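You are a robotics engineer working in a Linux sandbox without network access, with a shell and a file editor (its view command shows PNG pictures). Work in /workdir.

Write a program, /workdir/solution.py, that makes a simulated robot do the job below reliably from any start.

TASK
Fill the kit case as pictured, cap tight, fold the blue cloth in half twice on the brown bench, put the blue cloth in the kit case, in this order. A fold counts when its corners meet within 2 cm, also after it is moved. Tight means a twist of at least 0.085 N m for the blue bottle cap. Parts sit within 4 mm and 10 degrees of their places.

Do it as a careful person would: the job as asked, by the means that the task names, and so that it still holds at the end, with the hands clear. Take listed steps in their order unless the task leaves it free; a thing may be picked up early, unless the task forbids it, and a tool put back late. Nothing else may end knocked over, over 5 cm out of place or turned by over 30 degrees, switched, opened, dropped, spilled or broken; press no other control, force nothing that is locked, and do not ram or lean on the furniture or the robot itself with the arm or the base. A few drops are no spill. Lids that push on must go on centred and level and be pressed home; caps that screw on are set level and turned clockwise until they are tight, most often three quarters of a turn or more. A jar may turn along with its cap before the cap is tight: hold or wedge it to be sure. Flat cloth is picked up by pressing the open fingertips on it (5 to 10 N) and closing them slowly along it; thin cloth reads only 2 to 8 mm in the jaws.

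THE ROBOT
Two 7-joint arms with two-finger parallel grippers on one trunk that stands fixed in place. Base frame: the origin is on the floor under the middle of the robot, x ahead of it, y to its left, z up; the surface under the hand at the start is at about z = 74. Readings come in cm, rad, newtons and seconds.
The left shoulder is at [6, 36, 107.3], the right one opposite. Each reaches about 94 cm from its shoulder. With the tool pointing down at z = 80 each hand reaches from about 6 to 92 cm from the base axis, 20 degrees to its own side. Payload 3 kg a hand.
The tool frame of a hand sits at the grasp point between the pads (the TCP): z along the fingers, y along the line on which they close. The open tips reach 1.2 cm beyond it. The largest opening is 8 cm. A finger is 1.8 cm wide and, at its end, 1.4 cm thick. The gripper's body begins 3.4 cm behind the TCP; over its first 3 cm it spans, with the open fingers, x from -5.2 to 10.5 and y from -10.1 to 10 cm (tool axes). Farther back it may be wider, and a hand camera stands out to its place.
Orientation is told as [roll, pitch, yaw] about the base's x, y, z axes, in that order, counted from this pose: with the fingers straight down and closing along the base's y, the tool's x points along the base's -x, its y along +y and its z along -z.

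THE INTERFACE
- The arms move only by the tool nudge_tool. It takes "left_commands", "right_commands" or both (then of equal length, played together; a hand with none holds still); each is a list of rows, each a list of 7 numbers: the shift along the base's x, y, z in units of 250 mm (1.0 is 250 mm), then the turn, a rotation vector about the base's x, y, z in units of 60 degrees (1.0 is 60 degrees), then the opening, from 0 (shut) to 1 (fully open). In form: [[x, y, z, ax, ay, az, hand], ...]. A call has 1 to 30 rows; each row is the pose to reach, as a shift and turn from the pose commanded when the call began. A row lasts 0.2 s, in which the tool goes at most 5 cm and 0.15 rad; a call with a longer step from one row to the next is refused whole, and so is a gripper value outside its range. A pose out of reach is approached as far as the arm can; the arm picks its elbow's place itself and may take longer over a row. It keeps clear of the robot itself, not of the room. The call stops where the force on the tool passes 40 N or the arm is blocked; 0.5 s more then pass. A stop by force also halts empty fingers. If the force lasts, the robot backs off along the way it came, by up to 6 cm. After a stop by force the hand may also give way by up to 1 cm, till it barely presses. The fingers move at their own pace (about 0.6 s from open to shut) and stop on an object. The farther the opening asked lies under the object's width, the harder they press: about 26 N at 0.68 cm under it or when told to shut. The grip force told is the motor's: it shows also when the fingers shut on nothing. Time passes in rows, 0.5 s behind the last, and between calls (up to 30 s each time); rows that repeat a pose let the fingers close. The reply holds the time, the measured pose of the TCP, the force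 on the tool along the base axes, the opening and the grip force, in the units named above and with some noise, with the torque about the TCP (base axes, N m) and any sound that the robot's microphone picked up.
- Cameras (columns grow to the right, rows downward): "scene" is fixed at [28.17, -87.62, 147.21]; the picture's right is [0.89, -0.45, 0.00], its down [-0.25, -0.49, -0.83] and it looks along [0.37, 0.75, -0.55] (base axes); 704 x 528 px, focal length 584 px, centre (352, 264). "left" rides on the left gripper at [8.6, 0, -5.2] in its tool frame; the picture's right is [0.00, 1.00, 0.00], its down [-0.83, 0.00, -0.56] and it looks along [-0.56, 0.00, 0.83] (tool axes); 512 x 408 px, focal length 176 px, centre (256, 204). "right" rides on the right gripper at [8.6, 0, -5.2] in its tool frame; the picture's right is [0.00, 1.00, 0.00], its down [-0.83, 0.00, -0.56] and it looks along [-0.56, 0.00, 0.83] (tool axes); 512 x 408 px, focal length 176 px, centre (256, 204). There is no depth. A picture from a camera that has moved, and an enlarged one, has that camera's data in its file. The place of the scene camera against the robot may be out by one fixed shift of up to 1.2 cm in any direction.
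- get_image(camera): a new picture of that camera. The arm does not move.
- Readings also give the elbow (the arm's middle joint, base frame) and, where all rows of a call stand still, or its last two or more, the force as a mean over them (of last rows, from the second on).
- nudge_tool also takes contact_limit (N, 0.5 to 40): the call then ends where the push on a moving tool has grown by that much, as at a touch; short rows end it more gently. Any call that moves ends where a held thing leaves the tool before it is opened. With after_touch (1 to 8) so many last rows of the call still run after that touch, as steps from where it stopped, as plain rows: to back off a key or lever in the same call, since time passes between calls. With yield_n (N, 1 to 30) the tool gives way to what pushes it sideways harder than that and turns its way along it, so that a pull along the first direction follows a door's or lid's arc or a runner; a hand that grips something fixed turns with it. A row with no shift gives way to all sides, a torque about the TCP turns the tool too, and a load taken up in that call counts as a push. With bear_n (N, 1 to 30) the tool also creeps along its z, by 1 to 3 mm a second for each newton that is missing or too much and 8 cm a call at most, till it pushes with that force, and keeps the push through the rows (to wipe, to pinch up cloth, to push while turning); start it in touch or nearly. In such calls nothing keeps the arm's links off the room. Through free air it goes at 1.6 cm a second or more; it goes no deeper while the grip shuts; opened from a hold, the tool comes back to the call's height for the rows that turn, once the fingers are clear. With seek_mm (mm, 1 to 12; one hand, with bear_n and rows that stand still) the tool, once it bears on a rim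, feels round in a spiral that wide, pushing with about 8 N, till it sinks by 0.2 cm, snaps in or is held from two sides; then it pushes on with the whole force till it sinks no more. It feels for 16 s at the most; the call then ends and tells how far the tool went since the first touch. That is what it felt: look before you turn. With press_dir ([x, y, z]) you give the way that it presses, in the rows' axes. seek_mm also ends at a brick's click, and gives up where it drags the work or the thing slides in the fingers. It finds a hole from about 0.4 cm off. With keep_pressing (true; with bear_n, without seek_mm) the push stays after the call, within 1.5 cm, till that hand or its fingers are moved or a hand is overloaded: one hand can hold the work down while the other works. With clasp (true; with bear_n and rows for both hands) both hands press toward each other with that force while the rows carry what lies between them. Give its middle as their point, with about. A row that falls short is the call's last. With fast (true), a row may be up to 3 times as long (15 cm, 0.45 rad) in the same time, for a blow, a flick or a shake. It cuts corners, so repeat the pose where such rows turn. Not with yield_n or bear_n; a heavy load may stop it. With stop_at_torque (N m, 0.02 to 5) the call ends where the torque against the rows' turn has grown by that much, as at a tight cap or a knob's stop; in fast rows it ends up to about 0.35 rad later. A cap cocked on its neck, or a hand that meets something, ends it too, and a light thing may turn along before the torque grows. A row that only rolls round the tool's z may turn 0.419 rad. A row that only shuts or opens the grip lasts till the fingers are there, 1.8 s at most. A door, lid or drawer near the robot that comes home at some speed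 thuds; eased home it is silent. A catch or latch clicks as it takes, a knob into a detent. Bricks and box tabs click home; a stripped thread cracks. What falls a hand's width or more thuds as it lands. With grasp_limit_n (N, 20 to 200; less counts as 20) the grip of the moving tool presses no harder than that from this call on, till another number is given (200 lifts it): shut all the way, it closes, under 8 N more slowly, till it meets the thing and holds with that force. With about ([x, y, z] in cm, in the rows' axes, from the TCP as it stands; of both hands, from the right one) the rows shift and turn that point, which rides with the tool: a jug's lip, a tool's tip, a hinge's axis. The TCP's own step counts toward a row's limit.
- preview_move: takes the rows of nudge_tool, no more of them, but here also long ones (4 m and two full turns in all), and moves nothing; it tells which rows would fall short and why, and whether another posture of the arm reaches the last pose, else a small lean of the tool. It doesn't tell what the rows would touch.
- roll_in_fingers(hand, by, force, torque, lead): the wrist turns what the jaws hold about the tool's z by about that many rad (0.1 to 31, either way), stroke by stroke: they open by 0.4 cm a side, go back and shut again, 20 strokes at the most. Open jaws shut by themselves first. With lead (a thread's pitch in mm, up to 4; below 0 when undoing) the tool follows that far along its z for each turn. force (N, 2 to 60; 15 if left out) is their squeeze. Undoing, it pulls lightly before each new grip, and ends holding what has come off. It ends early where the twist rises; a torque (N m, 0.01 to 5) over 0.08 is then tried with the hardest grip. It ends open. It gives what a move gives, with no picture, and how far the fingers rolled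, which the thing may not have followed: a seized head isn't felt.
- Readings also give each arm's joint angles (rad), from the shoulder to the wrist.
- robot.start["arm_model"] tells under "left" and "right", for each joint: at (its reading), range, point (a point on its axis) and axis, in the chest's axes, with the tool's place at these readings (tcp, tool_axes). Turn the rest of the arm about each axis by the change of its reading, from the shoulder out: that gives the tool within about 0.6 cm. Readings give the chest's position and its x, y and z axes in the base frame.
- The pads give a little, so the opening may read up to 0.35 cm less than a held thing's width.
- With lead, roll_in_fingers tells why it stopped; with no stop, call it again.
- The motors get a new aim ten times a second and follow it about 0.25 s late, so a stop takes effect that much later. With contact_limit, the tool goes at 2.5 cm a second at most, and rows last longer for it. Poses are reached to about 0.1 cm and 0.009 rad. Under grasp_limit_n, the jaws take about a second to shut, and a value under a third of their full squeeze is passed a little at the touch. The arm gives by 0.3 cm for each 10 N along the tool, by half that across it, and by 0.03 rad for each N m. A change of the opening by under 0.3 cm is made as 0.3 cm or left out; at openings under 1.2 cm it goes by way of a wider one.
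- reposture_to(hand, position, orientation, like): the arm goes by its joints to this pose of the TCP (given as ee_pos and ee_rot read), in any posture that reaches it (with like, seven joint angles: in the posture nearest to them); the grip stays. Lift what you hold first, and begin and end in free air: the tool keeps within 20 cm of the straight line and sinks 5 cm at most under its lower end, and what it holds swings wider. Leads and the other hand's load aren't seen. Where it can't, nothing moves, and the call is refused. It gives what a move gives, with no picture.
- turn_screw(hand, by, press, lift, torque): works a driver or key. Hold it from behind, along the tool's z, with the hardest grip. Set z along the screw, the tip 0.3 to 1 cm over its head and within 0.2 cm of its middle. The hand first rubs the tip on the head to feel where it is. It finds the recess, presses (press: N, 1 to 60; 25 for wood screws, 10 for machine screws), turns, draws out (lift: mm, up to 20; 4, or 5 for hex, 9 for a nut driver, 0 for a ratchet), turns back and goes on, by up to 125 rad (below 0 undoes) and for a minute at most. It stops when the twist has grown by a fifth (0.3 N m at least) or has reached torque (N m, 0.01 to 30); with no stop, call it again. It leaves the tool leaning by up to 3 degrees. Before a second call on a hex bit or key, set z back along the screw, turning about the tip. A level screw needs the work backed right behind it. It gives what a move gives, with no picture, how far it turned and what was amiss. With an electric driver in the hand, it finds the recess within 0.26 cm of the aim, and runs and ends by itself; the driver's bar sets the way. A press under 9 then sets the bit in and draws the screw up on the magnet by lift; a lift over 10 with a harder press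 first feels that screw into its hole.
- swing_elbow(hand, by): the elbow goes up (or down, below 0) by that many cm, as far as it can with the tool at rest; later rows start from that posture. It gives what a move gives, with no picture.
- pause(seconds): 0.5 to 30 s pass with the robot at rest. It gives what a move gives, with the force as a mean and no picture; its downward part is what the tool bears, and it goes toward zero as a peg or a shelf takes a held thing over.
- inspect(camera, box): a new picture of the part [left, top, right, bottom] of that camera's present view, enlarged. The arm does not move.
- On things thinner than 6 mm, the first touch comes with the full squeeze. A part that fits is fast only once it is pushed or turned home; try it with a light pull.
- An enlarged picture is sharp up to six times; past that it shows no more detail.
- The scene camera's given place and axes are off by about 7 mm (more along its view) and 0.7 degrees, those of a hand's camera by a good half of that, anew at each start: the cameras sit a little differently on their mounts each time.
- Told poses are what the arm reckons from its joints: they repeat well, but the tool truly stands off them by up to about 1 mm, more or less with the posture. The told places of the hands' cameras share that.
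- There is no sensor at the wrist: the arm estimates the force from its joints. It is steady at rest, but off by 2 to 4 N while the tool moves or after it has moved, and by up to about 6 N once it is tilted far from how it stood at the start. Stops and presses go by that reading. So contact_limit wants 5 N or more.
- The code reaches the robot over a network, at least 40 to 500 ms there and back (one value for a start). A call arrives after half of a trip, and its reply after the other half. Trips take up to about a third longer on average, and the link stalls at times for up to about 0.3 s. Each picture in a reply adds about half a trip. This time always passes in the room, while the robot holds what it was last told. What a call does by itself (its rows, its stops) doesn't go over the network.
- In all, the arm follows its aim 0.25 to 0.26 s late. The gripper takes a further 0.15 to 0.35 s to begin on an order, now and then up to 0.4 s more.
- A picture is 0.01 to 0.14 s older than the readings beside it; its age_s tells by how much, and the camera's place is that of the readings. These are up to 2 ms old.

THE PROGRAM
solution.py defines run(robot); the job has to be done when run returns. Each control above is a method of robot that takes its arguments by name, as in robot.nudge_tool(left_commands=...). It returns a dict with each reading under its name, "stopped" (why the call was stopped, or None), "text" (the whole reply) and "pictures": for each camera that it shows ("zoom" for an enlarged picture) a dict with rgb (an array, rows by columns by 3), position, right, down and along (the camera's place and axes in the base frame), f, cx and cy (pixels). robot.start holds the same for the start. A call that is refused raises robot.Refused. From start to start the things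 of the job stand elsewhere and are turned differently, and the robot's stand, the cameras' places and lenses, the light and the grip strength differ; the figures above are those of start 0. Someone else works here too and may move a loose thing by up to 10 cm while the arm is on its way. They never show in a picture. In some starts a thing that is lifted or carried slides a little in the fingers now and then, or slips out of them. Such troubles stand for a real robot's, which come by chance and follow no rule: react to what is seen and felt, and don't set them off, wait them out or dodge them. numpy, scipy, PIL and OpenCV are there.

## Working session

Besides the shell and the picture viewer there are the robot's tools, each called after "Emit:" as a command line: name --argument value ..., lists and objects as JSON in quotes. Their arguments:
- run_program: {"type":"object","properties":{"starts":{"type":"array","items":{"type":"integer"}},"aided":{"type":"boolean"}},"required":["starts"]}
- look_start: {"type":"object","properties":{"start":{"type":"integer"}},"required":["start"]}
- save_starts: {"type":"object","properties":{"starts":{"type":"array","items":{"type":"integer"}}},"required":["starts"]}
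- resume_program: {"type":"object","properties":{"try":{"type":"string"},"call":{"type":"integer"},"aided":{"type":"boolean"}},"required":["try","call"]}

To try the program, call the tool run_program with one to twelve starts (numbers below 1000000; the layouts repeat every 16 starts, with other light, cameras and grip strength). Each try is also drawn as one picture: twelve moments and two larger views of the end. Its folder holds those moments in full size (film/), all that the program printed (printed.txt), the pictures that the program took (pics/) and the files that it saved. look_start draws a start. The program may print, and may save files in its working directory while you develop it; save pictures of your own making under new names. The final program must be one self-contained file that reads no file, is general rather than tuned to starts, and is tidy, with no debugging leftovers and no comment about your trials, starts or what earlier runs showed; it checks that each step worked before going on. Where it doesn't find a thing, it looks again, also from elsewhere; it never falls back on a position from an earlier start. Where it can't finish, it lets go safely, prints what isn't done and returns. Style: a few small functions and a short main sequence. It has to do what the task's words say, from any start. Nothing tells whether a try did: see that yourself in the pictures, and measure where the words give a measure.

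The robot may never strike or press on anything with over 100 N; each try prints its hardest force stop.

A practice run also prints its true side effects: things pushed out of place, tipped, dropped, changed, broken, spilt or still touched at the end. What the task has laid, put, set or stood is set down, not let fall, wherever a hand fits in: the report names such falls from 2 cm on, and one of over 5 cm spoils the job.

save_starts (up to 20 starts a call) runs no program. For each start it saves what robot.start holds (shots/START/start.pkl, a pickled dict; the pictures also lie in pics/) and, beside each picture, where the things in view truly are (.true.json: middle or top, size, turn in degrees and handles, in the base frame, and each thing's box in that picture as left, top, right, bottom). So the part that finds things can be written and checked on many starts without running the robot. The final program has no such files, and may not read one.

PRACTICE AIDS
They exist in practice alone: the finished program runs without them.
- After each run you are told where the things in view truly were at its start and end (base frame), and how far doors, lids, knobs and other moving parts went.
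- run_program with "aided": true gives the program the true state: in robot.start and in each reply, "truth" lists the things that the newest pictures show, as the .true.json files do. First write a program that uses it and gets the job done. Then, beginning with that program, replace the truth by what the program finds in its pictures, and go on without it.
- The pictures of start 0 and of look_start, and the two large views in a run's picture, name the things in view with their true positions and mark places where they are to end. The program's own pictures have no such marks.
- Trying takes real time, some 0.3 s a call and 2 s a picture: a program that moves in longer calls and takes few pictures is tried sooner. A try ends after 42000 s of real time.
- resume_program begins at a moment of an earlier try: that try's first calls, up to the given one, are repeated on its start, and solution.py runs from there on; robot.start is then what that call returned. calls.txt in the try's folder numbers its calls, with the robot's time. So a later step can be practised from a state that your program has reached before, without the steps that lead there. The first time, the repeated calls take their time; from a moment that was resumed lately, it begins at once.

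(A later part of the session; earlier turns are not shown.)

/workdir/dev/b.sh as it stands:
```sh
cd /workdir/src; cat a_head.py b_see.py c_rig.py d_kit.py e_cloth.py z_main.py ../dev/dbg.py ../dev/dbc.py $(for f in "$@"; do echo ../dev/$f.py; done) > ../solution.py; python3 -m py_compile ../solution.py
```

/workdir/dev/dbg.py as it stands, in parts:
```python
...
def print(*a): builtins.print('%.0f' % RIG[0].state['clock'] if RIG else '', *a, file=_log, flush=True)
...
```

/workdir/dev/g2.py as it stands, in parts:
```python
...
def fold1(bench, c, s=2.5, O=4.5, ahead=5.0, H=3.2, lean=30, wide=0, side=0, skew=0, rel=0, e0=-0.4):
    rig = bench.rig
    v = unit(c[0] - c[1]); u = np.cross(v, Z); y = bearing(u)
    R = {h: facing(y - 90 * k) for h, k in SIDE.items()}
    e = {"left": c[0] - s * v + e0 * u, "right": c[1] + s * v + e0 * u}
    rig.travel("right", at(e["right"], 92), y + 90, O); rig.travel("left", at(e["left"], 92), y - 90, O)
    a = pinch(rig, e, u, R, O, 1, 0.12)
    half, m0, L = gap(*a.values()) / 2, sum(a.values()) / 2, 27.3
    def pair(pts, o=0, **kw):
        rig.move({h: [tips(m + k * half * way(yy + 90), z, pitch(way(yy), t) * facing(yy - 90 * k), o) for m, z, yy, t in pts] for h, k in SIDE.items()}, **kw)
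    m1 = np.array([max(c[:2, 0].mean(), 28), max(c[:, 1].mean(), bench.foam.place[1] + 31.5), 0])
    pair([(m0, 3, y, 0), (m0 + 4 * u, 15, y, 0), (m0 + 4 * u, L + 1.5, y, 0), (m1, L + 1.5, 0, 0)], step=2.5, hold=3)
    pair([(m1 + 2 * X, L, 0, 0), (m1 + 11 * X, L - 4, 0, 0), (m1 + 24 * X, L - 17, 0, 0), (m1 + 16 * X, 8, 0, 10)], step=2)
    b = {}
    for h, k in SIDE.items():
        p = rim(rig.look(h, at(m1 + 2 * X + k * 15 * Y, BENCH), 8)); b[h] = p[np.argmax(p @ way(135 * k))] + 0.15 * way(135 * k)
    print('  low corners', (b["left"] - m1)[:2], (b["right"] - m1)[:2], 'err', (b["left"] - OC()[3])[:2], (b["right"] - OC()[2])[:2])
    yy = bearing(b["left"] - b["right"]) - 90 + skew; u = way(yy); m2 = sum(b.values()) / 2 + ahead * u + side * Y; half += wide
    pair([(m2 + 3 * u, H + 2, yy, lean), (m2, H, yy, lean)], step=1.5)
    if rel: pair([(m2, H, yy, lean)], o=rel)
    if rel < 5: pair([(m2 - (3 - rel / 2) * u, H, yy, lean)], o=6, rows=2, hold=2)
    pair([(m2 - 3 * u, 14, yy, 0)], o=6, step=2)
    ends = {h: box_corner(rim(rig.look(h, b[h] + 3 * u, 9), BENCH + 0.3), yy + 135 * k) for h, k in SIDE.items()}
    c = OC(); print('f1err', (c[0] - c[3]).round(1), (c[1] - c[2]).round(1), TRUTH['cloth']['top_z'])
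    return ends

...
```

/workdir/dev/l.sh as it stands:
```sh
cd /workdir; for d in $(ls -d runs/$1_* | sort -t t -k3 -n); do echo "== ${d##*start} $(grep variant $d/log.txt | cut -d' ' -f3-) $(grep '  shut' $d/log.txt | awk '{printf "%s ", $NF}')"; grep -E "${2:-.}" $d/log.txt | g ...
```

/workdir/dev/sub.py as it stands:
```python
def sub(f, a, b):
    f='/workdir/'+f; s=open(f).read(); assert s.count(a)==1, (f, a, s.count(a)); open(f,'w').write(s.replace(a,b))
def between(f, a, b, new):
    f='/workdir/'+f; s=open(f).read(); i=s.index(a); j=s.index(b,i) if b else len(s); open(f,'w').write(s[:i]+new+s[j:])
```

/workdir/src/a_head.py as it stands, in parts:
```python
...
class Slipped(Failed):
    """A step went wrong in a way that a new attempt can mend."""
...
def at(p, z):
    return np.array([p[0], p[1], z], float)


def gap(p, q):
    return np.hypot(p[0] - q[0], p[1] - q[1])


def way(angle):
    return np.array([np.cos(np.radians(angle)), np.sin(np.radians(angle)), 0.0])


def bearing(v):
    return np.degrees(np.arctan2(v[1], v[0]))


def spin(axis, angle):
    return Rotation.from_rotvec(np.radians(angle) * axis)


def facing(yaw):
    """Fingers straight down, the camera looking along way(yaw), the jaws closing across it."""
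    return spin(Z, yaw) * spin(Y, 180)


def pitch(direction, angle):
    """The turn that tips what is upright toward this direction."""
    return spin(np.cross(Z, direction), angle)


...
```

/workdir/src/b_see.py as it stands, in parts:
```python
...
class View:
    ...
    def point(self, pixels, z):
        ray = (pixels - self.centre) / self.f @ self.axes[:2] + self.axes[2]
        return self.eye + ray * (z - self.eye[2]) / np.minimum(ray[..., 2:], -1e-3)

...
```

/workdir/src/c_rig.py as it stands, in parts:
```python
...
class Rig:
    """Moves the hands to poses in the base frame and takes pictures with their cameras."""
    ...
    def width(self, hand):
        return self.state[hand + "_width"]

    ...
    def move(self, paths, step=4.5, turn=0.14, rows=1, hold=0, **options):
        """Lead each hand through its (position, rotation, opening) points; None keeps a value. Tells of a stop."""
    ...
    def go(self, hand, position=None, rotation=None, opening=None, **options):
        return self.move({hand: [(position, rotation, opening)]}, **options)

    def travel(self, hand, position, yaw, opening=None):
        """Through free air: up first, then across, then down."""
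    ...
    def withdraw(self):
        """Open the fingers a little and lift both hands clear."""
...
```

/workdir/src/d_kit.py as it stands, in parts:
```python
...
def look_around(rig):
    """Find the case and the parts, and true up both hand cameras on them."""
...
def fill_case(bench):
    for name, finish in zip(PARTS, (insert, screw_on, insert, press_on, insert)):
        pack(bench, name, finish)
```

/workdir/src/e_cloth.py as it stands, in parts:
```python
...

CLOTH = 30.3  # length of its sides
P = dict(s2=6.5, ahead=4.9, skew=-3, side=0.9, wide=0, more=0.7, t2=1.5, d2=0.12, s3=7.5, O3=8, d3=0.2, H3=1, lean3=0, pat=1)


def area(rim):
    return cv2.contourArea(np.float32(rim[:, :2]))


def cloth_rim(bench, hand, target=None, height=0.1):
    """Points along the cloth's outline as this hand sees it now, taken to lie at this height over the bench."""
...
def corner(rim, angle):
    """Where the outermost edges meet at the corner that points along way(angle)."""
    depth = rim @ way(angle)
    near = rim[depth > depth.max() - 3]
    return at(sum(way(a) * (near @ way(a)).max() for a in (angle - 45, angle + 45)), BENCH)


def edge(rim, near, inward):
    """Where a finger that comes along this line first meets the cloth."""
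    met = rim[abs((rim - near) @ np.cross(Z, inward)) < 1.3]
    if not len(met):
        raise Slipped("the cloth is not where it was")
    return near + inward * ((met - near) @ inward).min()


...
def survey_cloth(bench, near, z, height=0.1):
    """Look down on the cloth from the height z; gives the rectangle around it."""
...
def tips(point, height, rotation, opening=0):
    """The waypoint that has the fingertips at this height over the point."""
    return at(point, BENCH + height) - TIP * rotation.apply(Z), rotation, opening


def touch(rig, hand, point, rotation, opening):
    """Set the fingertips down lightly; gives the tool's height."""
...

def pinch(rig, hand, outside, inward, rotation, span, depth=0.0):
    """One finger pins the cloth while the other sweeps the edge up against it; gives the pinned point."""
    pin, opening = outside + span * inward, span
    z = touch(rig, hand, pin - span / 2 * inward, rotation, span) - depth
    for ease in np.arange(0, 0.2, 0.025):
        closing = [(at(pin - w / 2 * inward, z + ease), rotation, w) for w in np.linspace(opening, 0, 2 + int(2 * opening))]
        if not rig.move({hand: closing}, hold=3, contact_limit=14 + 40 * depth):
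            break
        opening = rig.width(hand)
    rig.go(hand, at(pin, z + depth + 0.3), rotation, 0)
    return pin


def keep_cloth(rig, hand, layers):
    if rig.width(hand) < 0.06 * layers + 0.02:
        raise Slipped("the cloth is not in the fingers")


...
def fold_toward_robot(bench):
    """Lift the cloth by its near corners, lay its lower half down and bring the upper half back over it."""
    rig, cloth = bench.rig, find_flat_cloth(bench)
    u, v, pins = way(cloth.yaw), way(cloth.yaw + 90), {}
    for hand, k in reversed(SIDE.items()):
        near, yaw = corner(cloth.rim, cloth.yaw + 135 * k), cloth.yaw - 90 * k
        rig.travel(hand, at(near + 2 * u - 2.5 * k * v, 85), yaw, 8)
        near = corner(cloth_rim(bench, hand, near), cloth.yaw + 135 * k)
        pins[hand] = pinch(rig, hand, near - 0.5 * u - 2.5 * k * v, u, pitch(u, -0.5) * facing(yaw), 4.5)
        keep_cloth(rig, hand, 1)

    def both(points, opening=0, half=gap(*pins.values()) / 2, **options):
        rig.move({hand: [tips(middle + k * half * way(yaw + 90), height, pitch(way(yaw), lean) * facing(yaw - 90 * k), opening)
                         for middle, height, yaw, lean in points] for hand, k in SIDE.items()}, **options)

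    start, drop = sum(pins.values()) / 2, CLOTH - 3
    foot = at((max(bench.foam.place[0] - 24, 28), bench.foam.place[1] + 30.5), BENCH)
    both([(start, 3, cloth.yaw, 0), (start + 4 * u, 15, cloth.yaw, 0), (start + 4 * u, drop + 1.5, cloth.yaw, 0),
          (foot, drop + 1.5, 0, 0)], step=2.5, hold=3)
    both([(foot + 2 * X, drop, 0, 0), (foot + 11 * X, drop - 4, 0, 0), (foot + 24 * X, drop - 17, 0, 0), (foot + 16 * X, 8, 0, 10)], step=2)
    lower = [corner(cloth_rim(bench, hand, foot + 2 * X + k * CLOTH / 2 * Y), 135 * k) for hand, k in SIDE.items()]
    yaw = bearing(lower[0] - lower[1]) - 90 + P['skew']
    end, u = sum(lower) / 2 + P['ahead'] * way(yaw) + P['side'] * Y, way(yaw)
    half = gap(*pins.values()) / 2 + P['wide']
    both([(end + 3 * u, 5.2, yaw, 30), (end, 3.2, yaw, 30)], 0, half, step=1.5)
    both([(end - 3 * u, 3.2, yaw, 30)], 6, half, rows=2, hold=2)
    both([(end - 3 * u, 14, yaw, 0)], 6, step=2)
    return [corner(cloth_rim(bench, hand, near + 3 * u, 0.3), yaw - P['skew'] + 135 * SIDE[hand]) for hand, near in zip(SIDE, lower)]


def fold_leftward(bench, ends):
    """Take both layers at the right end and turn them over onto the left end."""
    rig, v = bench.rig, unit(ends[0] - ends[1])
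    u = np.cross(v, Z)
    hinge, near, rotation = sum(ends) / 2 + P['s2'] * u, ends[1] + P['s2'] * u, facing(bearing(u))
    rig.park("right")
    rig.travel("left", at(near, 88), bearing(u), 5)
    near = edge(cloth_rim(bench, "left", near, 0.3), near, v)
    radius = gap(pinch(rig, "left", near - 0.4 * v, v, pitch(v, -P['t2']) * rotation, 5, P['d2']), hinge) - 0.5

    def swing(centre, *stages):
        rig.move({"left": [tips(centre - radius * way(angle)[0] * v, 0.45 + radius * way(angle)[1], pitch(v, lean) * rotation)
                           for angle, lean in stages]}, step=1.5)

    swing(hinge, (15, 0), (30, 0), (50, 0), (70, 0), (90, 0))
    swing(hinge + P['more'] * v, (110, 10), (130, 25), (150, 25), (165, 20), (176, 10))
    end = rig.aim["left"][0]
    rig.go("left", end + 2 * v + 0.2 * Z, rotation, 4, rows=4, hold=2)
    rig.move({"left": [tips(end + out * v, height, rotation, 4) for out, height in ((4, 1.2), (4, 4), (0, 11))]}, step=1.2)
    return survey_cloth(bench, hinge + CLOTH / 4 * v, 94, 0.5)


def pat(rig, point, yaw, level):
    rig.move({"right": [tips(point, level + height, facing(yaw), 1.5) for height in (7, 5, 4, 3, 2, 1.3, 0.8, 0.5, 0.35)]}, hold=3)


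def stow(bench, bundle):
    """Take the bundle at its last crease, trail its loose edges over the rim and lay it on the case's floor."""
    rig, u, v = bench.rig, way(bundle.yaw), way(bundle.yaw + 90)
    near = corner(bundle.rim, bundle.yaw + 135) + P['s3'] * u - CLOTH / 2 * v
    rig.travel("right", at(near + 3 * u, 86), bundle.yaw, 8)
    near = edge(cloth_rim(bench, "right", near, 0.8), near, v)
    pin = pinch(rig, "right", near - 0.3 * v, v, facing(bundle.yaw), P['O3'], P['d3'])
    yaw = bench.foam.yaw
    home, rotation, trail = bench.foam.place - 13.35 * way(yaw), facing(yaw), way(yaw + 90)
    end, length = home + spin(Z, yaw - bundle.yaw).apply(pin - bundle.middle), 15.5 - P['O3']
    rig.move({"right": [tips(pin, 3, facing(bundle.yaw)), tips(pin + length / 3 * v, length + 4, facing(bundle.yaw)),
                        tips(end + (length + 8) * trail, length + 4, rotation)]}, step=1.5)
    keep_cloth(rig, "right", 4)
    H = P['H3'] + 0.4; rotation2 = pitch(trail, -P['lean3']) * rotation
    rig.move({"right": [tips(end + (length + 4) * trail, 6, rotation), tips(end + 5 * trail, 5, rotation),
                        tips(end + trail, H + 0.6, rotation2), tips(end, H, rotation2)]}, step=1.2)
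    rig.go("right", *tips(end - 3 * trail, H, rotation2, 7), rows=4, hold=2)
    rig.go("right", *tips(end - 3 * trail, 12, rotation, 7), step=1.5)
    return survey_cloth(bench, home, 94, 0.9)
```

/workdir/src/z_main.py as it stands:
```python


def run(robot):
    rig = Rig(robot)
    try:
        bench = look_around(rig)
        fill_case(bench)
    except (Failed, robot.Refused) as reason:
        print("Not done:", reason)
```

View /workdir/tmp/a.png

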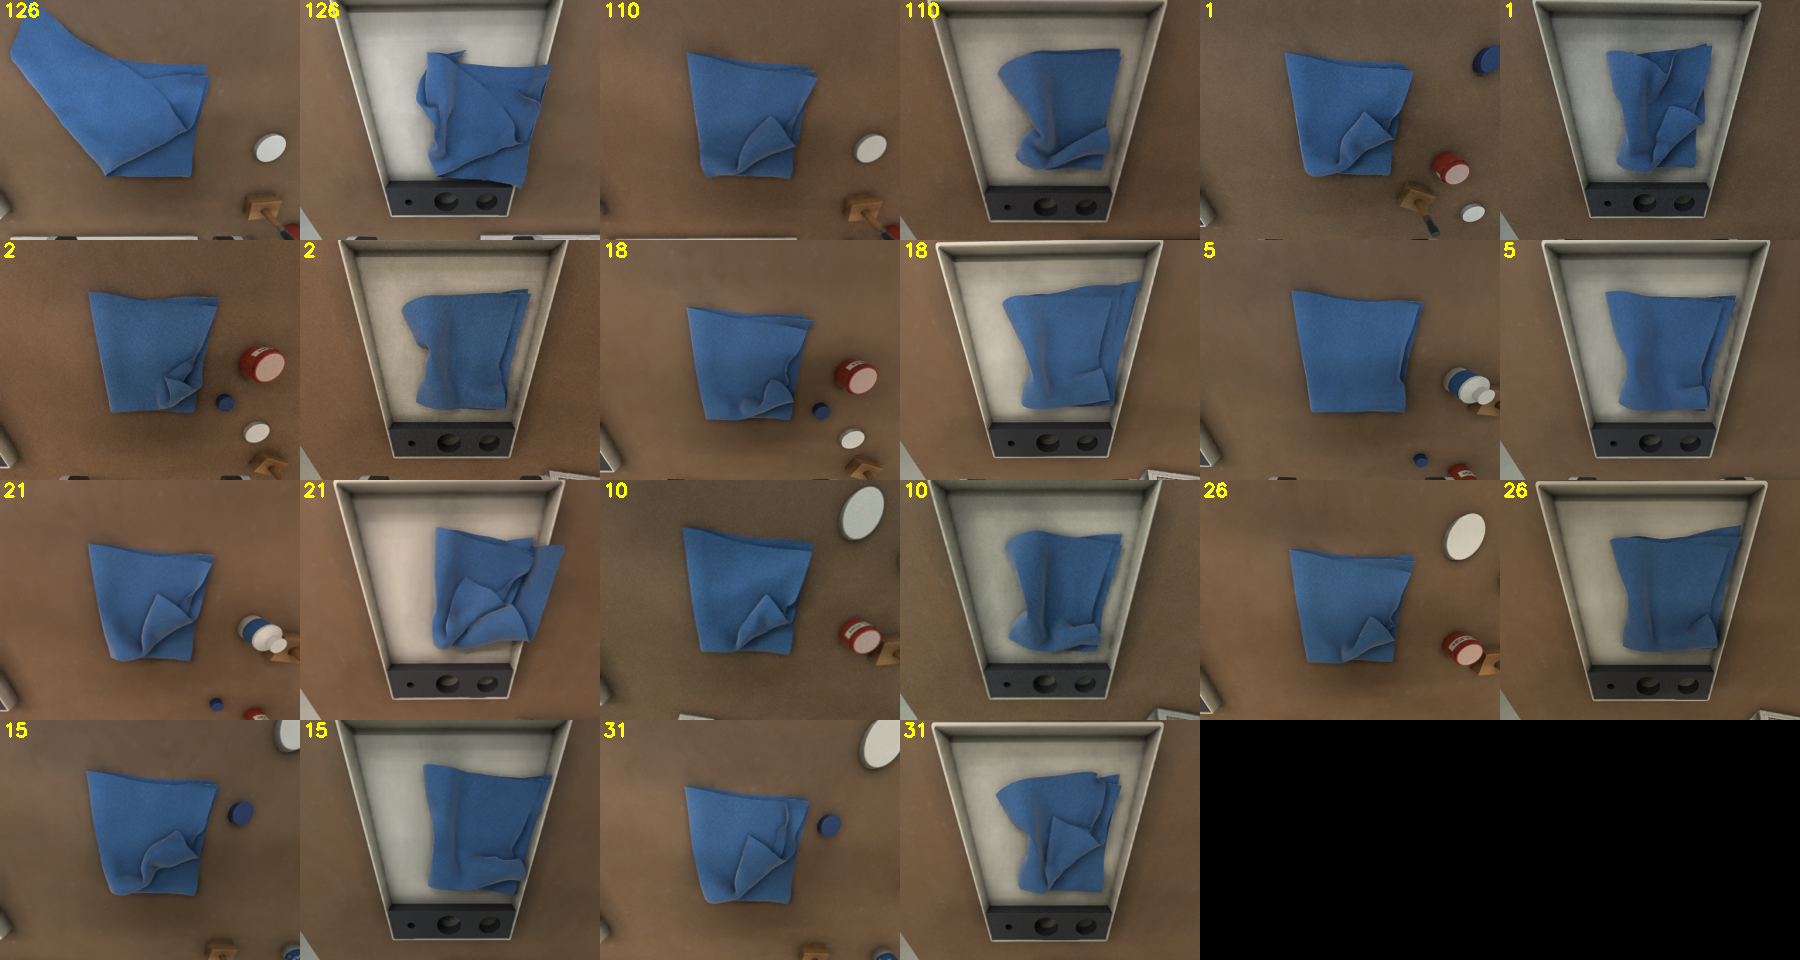

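```bash
cd /workdir && cat > dev/grid.py <<'E'
import cv2,glob,numpy as np,sys
run,idx=sys.argv[1],[int(i) for i in sys.argv[2].split(',')]
cols=int(sys.argv[3]); W=1800//cols
S=sys.argv[4:] or sorted((d.split('start')[-1] for d in glob.glob(f'/workdir/runs/{run}_*')),key=int)
ims=[]
for s in S:
    fs=sorted(glob.glob(f'/workdir/runs/{run}_start{s}/pics/*.png'),key=lambda f:int(f.split('/')[-1].split('_')[0]))
    for i in idx:
        im=cv2.resize(cv2.imread(fs[i]),(W,W*4//5),interpolation=cv2.INTER_AREA); cv2.putText(im,str(s),(3,16),0,.6,(0,255,255),2); ims.append(im)
while len(ims)%cols: ims.append(ims[0]*0)
cv2.imwrite('/workdir/tmp/a.png',np.vstack([np.hstack(ims[i:i+cols]) for i in range(0,len(ims),cols)]))
E
python3 dev/grid.py 048 -5,-2 6; sh dev/l.sh 048 'fold2|case|f1err'; ls dev runs | head -150 | tr '\n' ' ' | cut -c1-1200
```

```text
== 0 {} 0.24 0.22 0.38 0.38 
f1err [0.4 0.3 0.1] [0.5 0.8 0.1]
fold2 x  0.1  0.2  0.1  y  0.4  0.3 -0.1  z 0.1 0.7 0.8 top 3.1 [15.7 15.3] SP 0.9
case  x -0.1  0.5  0.0  y  0.1  0.2 -1.2  z 0.1 0.9 0.9 top 4.5 [15.1 14.4] SP 1.5
== 20 {'H3': 3.5} 0.23 0.23 0.55 0.47 
f1err [0.6 0.2 0. ] [0.2 0.9 0.2]
fold2 x  0.3  0.0 -0.1  y  0.4  0.1 -0.3  z 0.0 0.7 0.8 top 3.5 [15.7 16.3] SP 1.1
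case  x -0.1 -0.1 -0.7  y  0.1 -0.1 -1.5  z 0.2 0.5 0.6 top 4.9 [15.8 15.1] SP 1.8
== 44 {'H3': 3.5, 'lean3': -25} 0.23 0.23 0.35 0.41 
f1err [0.4 0.2 0.2] [0.7 0.8 0.3]
fold2 x  0.3  0.3  0.0  y  0.3  0.0 -0.3  z 0.0 0.9 1.1 top 3.0 [16.2 16.1] SP 1.3
case  x  0.2  0.5  0.3  y  0.0 -0.1  0.2  z 0.1 0.4 0.6 top 5.4 [16.3 14.8] SP 0.7
== 62 {'O3': 6.5, 'H3': 2.5} 0.23 0.21 0.32 0.41 
f1err [0.7 0.2 0.2] [0.3 1.  0.1]
fold2 x  0.5  0.3  0.1  y  0.5  0.4 -0.1  z 0.0 0.7 0.8 top 3.1 [15.9 16.2] SP 1.1
case  x  0.5  1.5  0.7  y -0.1  0.0 -1.4  z 0.1 0.7 0.6 top 4.1 [15.7 15.4] SP 1.7
== 64 {'s3': 6, 'H3': 2.5} 0.22 0.22 0.32 0.4 
f1err [0.1 0.3 0.2] [-0.4  1.   0.1]
fold2 x -0.2  0.1  0.8  y  0.4  0.2 -0.4  z 0.0 1.2 1.0 top 4.3 [15.5 15.4] SP 1.6
case  x -0.4  0.4  0.6  y  0.1  0.2 -1.1  z 0.3 0.8 0.8 top 4.6 [15.9 14.5] SP 1.6
== 84 {'s3': 9, 'H3': 2.5} 0.23 0.23 0.49 0.38 
f1err [0.8 0.2 0. ] [0.6 0.8 0.2]
fold2 x  0.5  0.3  0.2  y  0.3 -0.3 -0.6  z 0.0 1.1 1.1 top 3.2 [16.  15.7] SP 1.5
case  x -0.6 -0.2 -0.5  y -1.0 -1.1 -2.3  z 0.1 0.8 0.8 top 3.9 [15.6 15.8] SP 2.5
== 108 {'skew': -5, 'wide': 0.3} 0.22 0.24 0.35 0.41 
f1err [-0.6  0.   0. ] [-0.2  0.6  0. ]
fold2 x -0.9 -0.6 -0.3  y  0.2  0.0 -0.8  z 0.0 1.2 1.0 top 2.6 [15.3 15.7] SP 1.5
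case  x -0.9 -0.2  0.0  y  0.2  0.2 -1.1  z 0.0 1.0 0.9 top 4.5 [15.5 14.4] SP 1.8
== 126 {'skew': -5, 'wide': 0.3, 'H3': 3.5} 0.21 0.21 0.49 0.39 
f1err [-0.9  0.1  0. ] [-0.9  0.6  0.1]
fold2 x -1.0  5.5  1.2  y  0.2 -3.0 -1.9  z 0.0 0.1 4.4 top 4.5 [15.4 15.4] SP 7.2
case  x -1.7  5.6 -0.6  y  0.0 -3.7 -1.5  z 0.0 0.1 0.7 top 4.8 [15.3 14.6] SP 8.2
== 128 {'skew': -5, 'wide': 0.3, 'H3': 3.5, 'lean3': -25} 0.23 0.0 
== 148 {'skew': -5, 'wide': 0.3, 'O3': 6.5, 'H3': 2.5} 0.22 0.22 0.35 0.38 
f1err [-1.  -0.2  0. ] [-0.2  0.5  0. ]
fold2 x -1.3 -1.4 -0.6  y -0.1  0.8  0.3  z 0.0 0.9 0.6 top 2.6 [15.6 16.2] SP 1.8
case  x -1.1 -0.4 -0.5  y  0.0  1.5 -0.3  z 0.1 0.8 0.7 top 4.1 [15.4 16.2] SP 1.8
== 172 {'skew': -5, 'wide': 0.3, 's3': 6, 'H3': 2.5} 0.22 0.22 0.44 0.35 
f1err [ 0.2 -0.1  0.1] [0.2 0.8 0.1]
fold2 x  0.0  0.2  0.2  y  0.0 -0.1 -0.5  z 0.1 0.8 0.9 top 3.5 [16.  15.4] SP 1.0
case  x -0.6 -0.1 -0.5  y -0.4 -0.2 -1.5  z 0.1 0.6 0.7 top 4.8 [15.4 14.7] SP 1.7
== 183 {'skew': -5, 'wide': 0.3, 's3': 9, 'H3': 2.5} 0.23 0.23 0.3 0.46 
f1err [-0.1 -0.2  0.1] [0.6 0.6 0.2]
fold2 x -0.4  0.6  0.3  y  0.0  0.8  0.2  z 0.0 0.6 0.7 top 3.4 [15.9 16. ] SP 1.4
case  x -0.8  0.4 -0.2  y -0.5 -0.1 -0.4  z 0.1 0.5 0.6 top 4.7 [15.9 14.6] SP 1.3
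dev: b.sh col.py dbc.py dbg.py e1.py e10.py e11.py e12.py e13.py e14.py e15.py e2.py e3.py e4.py e5.py e6.py e7.py e8.py e9.py e_head.py f1.py f2.py f3.py f4.py f5.py f6.py film.py g1.py g2.py grid.py h0.py h1.py h2.py h3.py l.sh last.py lib0.py logs.sh multi.py pp.py r.sh r1.py sh.py sheet.py sub.py t.sh t1.py t2.py t3.py t4.py t5.py ta.py table.py v.py vis.py  runs: 002_start13 003_start0 004_start0 005_start0 005_start4 006_start0 006_start16 006_start32 006_start48 006_start64 006_start80 007_start0 007_start16 007_start32 007_start48 008_start0 008_start16 008_start32 008_start48 008_start64 008_start80 009_start0 009_start16 009_start32 009_start48 009_start64 009_start80 010_start0 010_start16 010_start32 010_start48 010_start64 010_start80 011_start0 011_start16 011_start32 011_start48 011_start64 011_start80 012_start0 012_start16 012_start32 012_start48 012_start64 012_start80 013_start0 013_start16 013_start32 013_start48 013_start64 013_start80 014_start0 014_start1 014_start14 015_start25 015_start41 015_start57 015_start73 015_start89 015_start9 016_start0 016_start16 017_start0 017_start16 017_start30 017_start32 017_start44 017_start9 018_start14 018_start30 018_sta
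```

View /workdir/tmp/a.png

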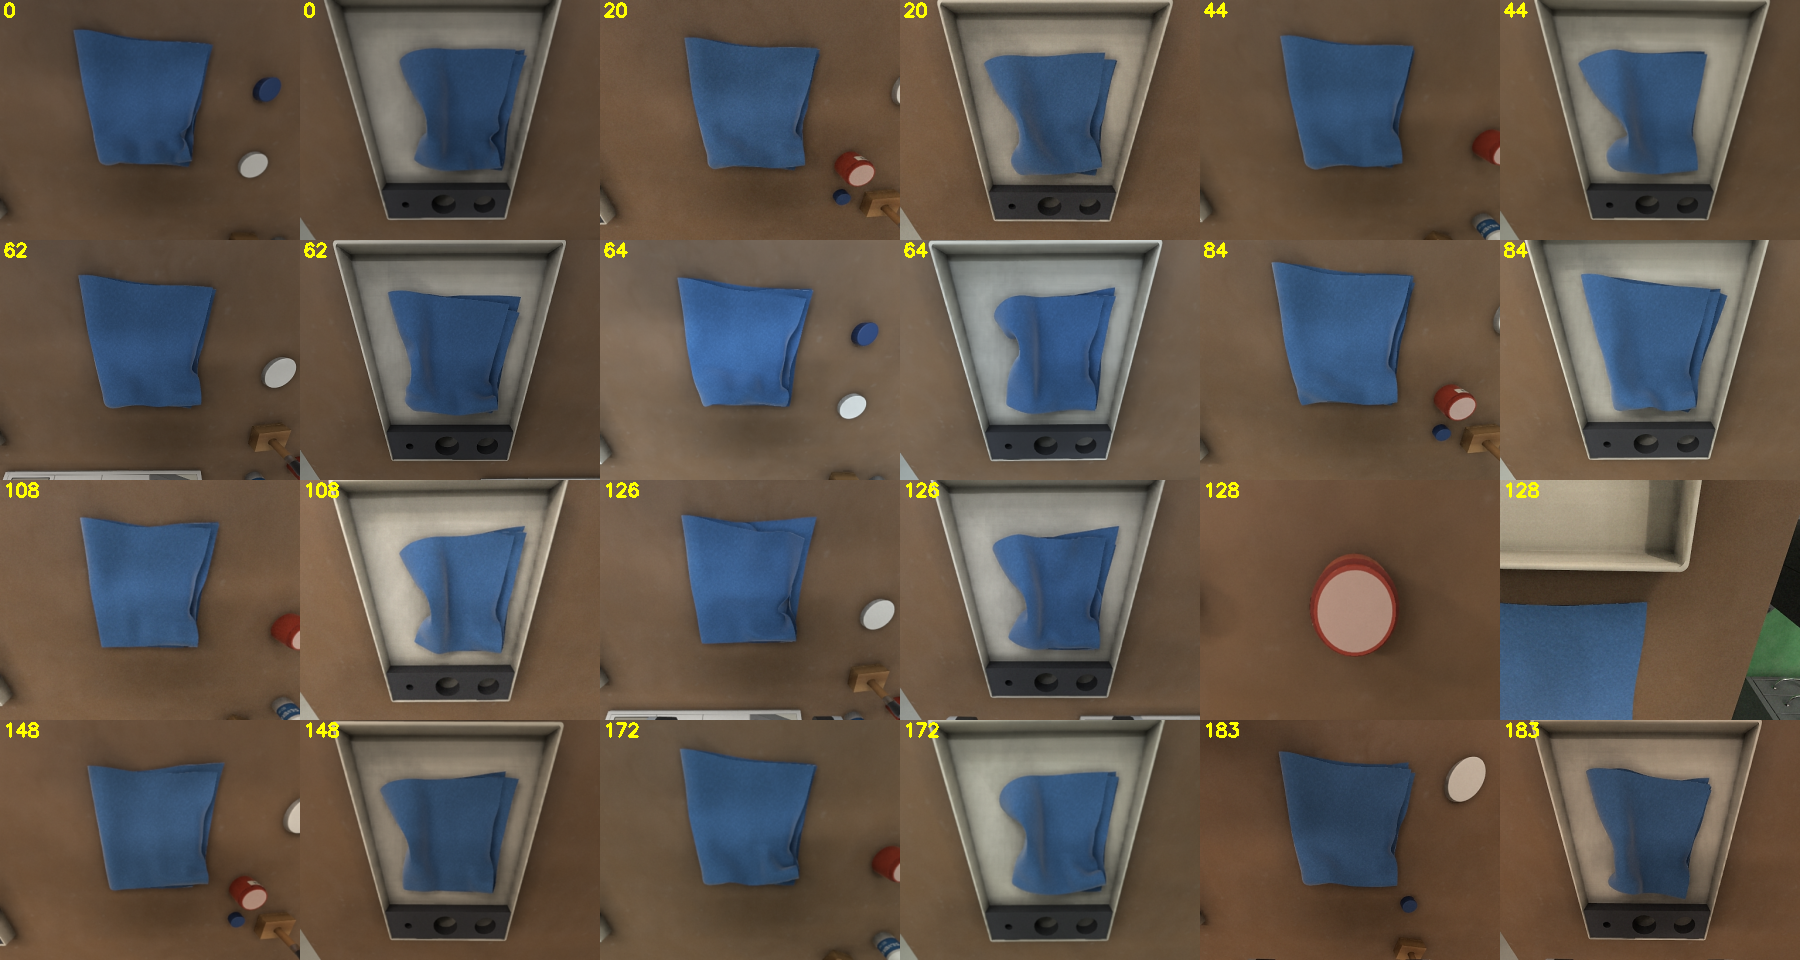

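```bash
cd /workdir && cp src/e_cloth.py dev/e_cloth_v1.py && cd dev && python3 - <<'E'
from sub import *
f='src/e_cloth.py'
between(f,"P = dict(","\n\n\ndef area","P = dict(s2=8, ahead=4.9, skew=-3, side=0.7, more=0.5, H3=2, lean3=12, far=1.0)")
between(f,"def pinch(","def keep_cloth",'''def pinch(rig, hand, outside, inward, rotation, span, depth):
    """One finger pins the cloth while the other sweeps the edge up against it; gives the pinned point."""
    pin, opening = outside + span * inward, span
    z = touch(rig, hand, pin - span / 2 * inward, rotation, span) - depth
    for ease in np.arange(0, 0.2, 0.025):
        closing = [(at(pin - w / 2 * inward, z + ease), rotation, w) for w in np.linspace(opening, 0, 2 + int(2 * opening))]
        if not rig.move({hand: closing}, hold=3, contact_limit=14 + 40 * depth):
            break
        opening = rig.width(hand)
    rig.go(hand, at(pin, z + depth + 0.3), rotation, 0, hold=2)
    return pin


def catch(bench, hand, near, aim, inward, rotation, layers):
    """Look closely at the cloth and pinch it where aim(rim) says; after a miss, press a little deeper."""
    rig, (span, depth, height) = bench.rig, PINCHES[layers]
    for deeper in (0, 0.04, 0.08, 0.12):
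        rig.travel(hand, at(near + 2 * inward, 86), bearing(rotation.apply(-X)), span)
        outside = aim(cloth_rim(bench, hand, near, height))
        if gap(outside, near) > 3.5:
            raise Slipped("the cloth is not where it was")
        pin = pinch(rig, hand, outside, inward, rotation, span, depth + deeper)
        if holds_cloth(rig, hand, layers):
            return pin
        rig.go(hand, *tips(pin - span / 2 * inward, 1, rotation, span), rows=3, hold=2)
    raise Slipped("the fingers do not catch the cloth")


def holds_cloth(rig, hand, layers):
    return rig.width(hand) > 0.06 * layers + 0.04


''')
sub(f,"    if rig.width(hand) < 0.06 * layers + 0.02:","    if not holds_cloth(rig, hand, layers):")
sub(f,"CLOTH = 30.3  # length of its sides\n","CLOTH = 30.3  # length of its sides\n# For so many layers: the jaws' opening, how deep they press, and how high the cloth's edge lies.\nPINCHES = {1: (4.5, 0, 0.1), 2: (5, 0.12, 0.3), 4: (8, 0.2, 0.8)}\n")
between(f,"        near, yaw = corner(cloth.rim, cloth.yaw + 135 * k), cloth.yaw - 90 * k","\n    def both",'''        def aim(rim):
            return corner(rim, cloth.yaw + 135 * k) - 0.5 * u - 2.5 * k * v
        pins[hand] = catch(bench, hand, aim(cloth.rim), aim, u, pitch(u, -0.5) * facing(cloth.yaw - 90 * k), 1)
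''')
sub(f,"    half = gap(*pins.values()) / 2 + P['wide']\n","")
sub(f,"    def both(points, opening=0, half=gap(*pins.values()) / 2, **options):","    def both(points, opening=0, **options):")
sub(f,"    start, drop = sum(pins.values()) / 2, CLOTH - 3","    start, half, drop = sum(pins.values()) / 2, gap(*pins.values()) / 2, CLOTH - 3")
sub(f,"], 0, half, step=1.5)","], step=1.5)")
sub(f,"], 6, half, rows=2","], 6, rows=2")
between(f,'    rig.travel("left", at(near, 88), bearing(u), 5)',"\n    def swing",'''    pin = catch(bench, "left", near, lambda rim: edge(rim, near, v) - 0.4 * v, v, pitch(v, -1.5) * rotation, 2)
    radius = gap(pin, hinge) - 0.5
''')
between(f,"    near = corner(bundle.rim, bundle.yaw + 135) + P['s3']",None,'''    near = corner(bundle.rim, bundle.yaw + 135) + CLOTH / 4 * u - CLOTH / 2 * v
    pin = catch(bench, "right", near, lambda rim: edge(rim, near, v) - 0.3 * v, v, facing(bundle.yaw), 4)
    yaw = bench.foam.yaw
    home, rotation, trail = bench.foam.place - 13.35 * way(yaw), facing(yaw), way(yaw + 90)
    end = home + spin(Z, yaw - bundle.yaw).apply(pin - bundle.middle) - P['far'] * trail
    rig.move({"right": [tips(pin, 3, facing(bundle.yaw)), tips(pin + 2.5 * v, 11.5, facing(bundle.yaw)),
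                        tips(end + 16.5 * trail, 11.5, rotation)]}, step=1.5)
    keep_cloth(rig, "right", 4)
    H = P['H3'] + 0.4; rotation2 = pitch(trail, P['lean3']) * rotation
    rig.move({"right": [tips(end + 12.5 * trail, 6, rotation), tips(end + 5 * trail, 5, rotation),
                        tips(end + trail, H + 0.6, rotation2), tips(end, H, rotation2)]}, step=1.2)
    rig.go("right", *tips(end - 3 * trail, H, rotation2, 7), rows=4, hold=2)
    rig.go("right", *tips(end - 3 * trail, 12, rotation, 7), step=1.5)
    return survey_cloth(bench, home, 94, 0.9)
''')
open('/workdir/src/z_main.py','w').write('''

def run(robot):
    rig = Rig(robot)
    try:
        bench = look_around(rig)
        fill_case(bench)
        bundle = fold_leftward(bench, fold_toward_robot(bench))
        pat(rig, corner(bundle.rim, bundle.yaw + 135) - 2.8 * way(bundle.yaw + 135), 0, 0)
        stow(bench, survey_cloth(bench, bundle.middle, 94, 0.5))
    except (Failed, robot.Refused) as reason:
        print("Not done:", reason)
    rig.withdraw()
''')
E
cd .. && sh dev/b.sh && cat runs/050_start126/calls.txt | sed -n 62,80p | cut -c1-200
```

```text
62 138.7 s nudge_tool
63 141.4 s nudge_tool
64 144.3 s nudge_tool
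65 148.2 s nudge_tool
66 149.3 s nudge_tool
67 152.8 s nudge_tool
68 156.6 s nudge_tool
69 158.7 s nudge_tool
70 162.0 s nudge_tool
71 166.6 s nudge_tool
72 171.9 s nudge_tool
73 172.3 s inspect
74 176.4 s nudge_tool
75 179.9 s nudge_tool
76 180.2 s inspect
77 182.5 s nudge_tool
78 182.9 s inspect
79 184.6 s nudge_tool
80 187.3 s nudge_tool
```

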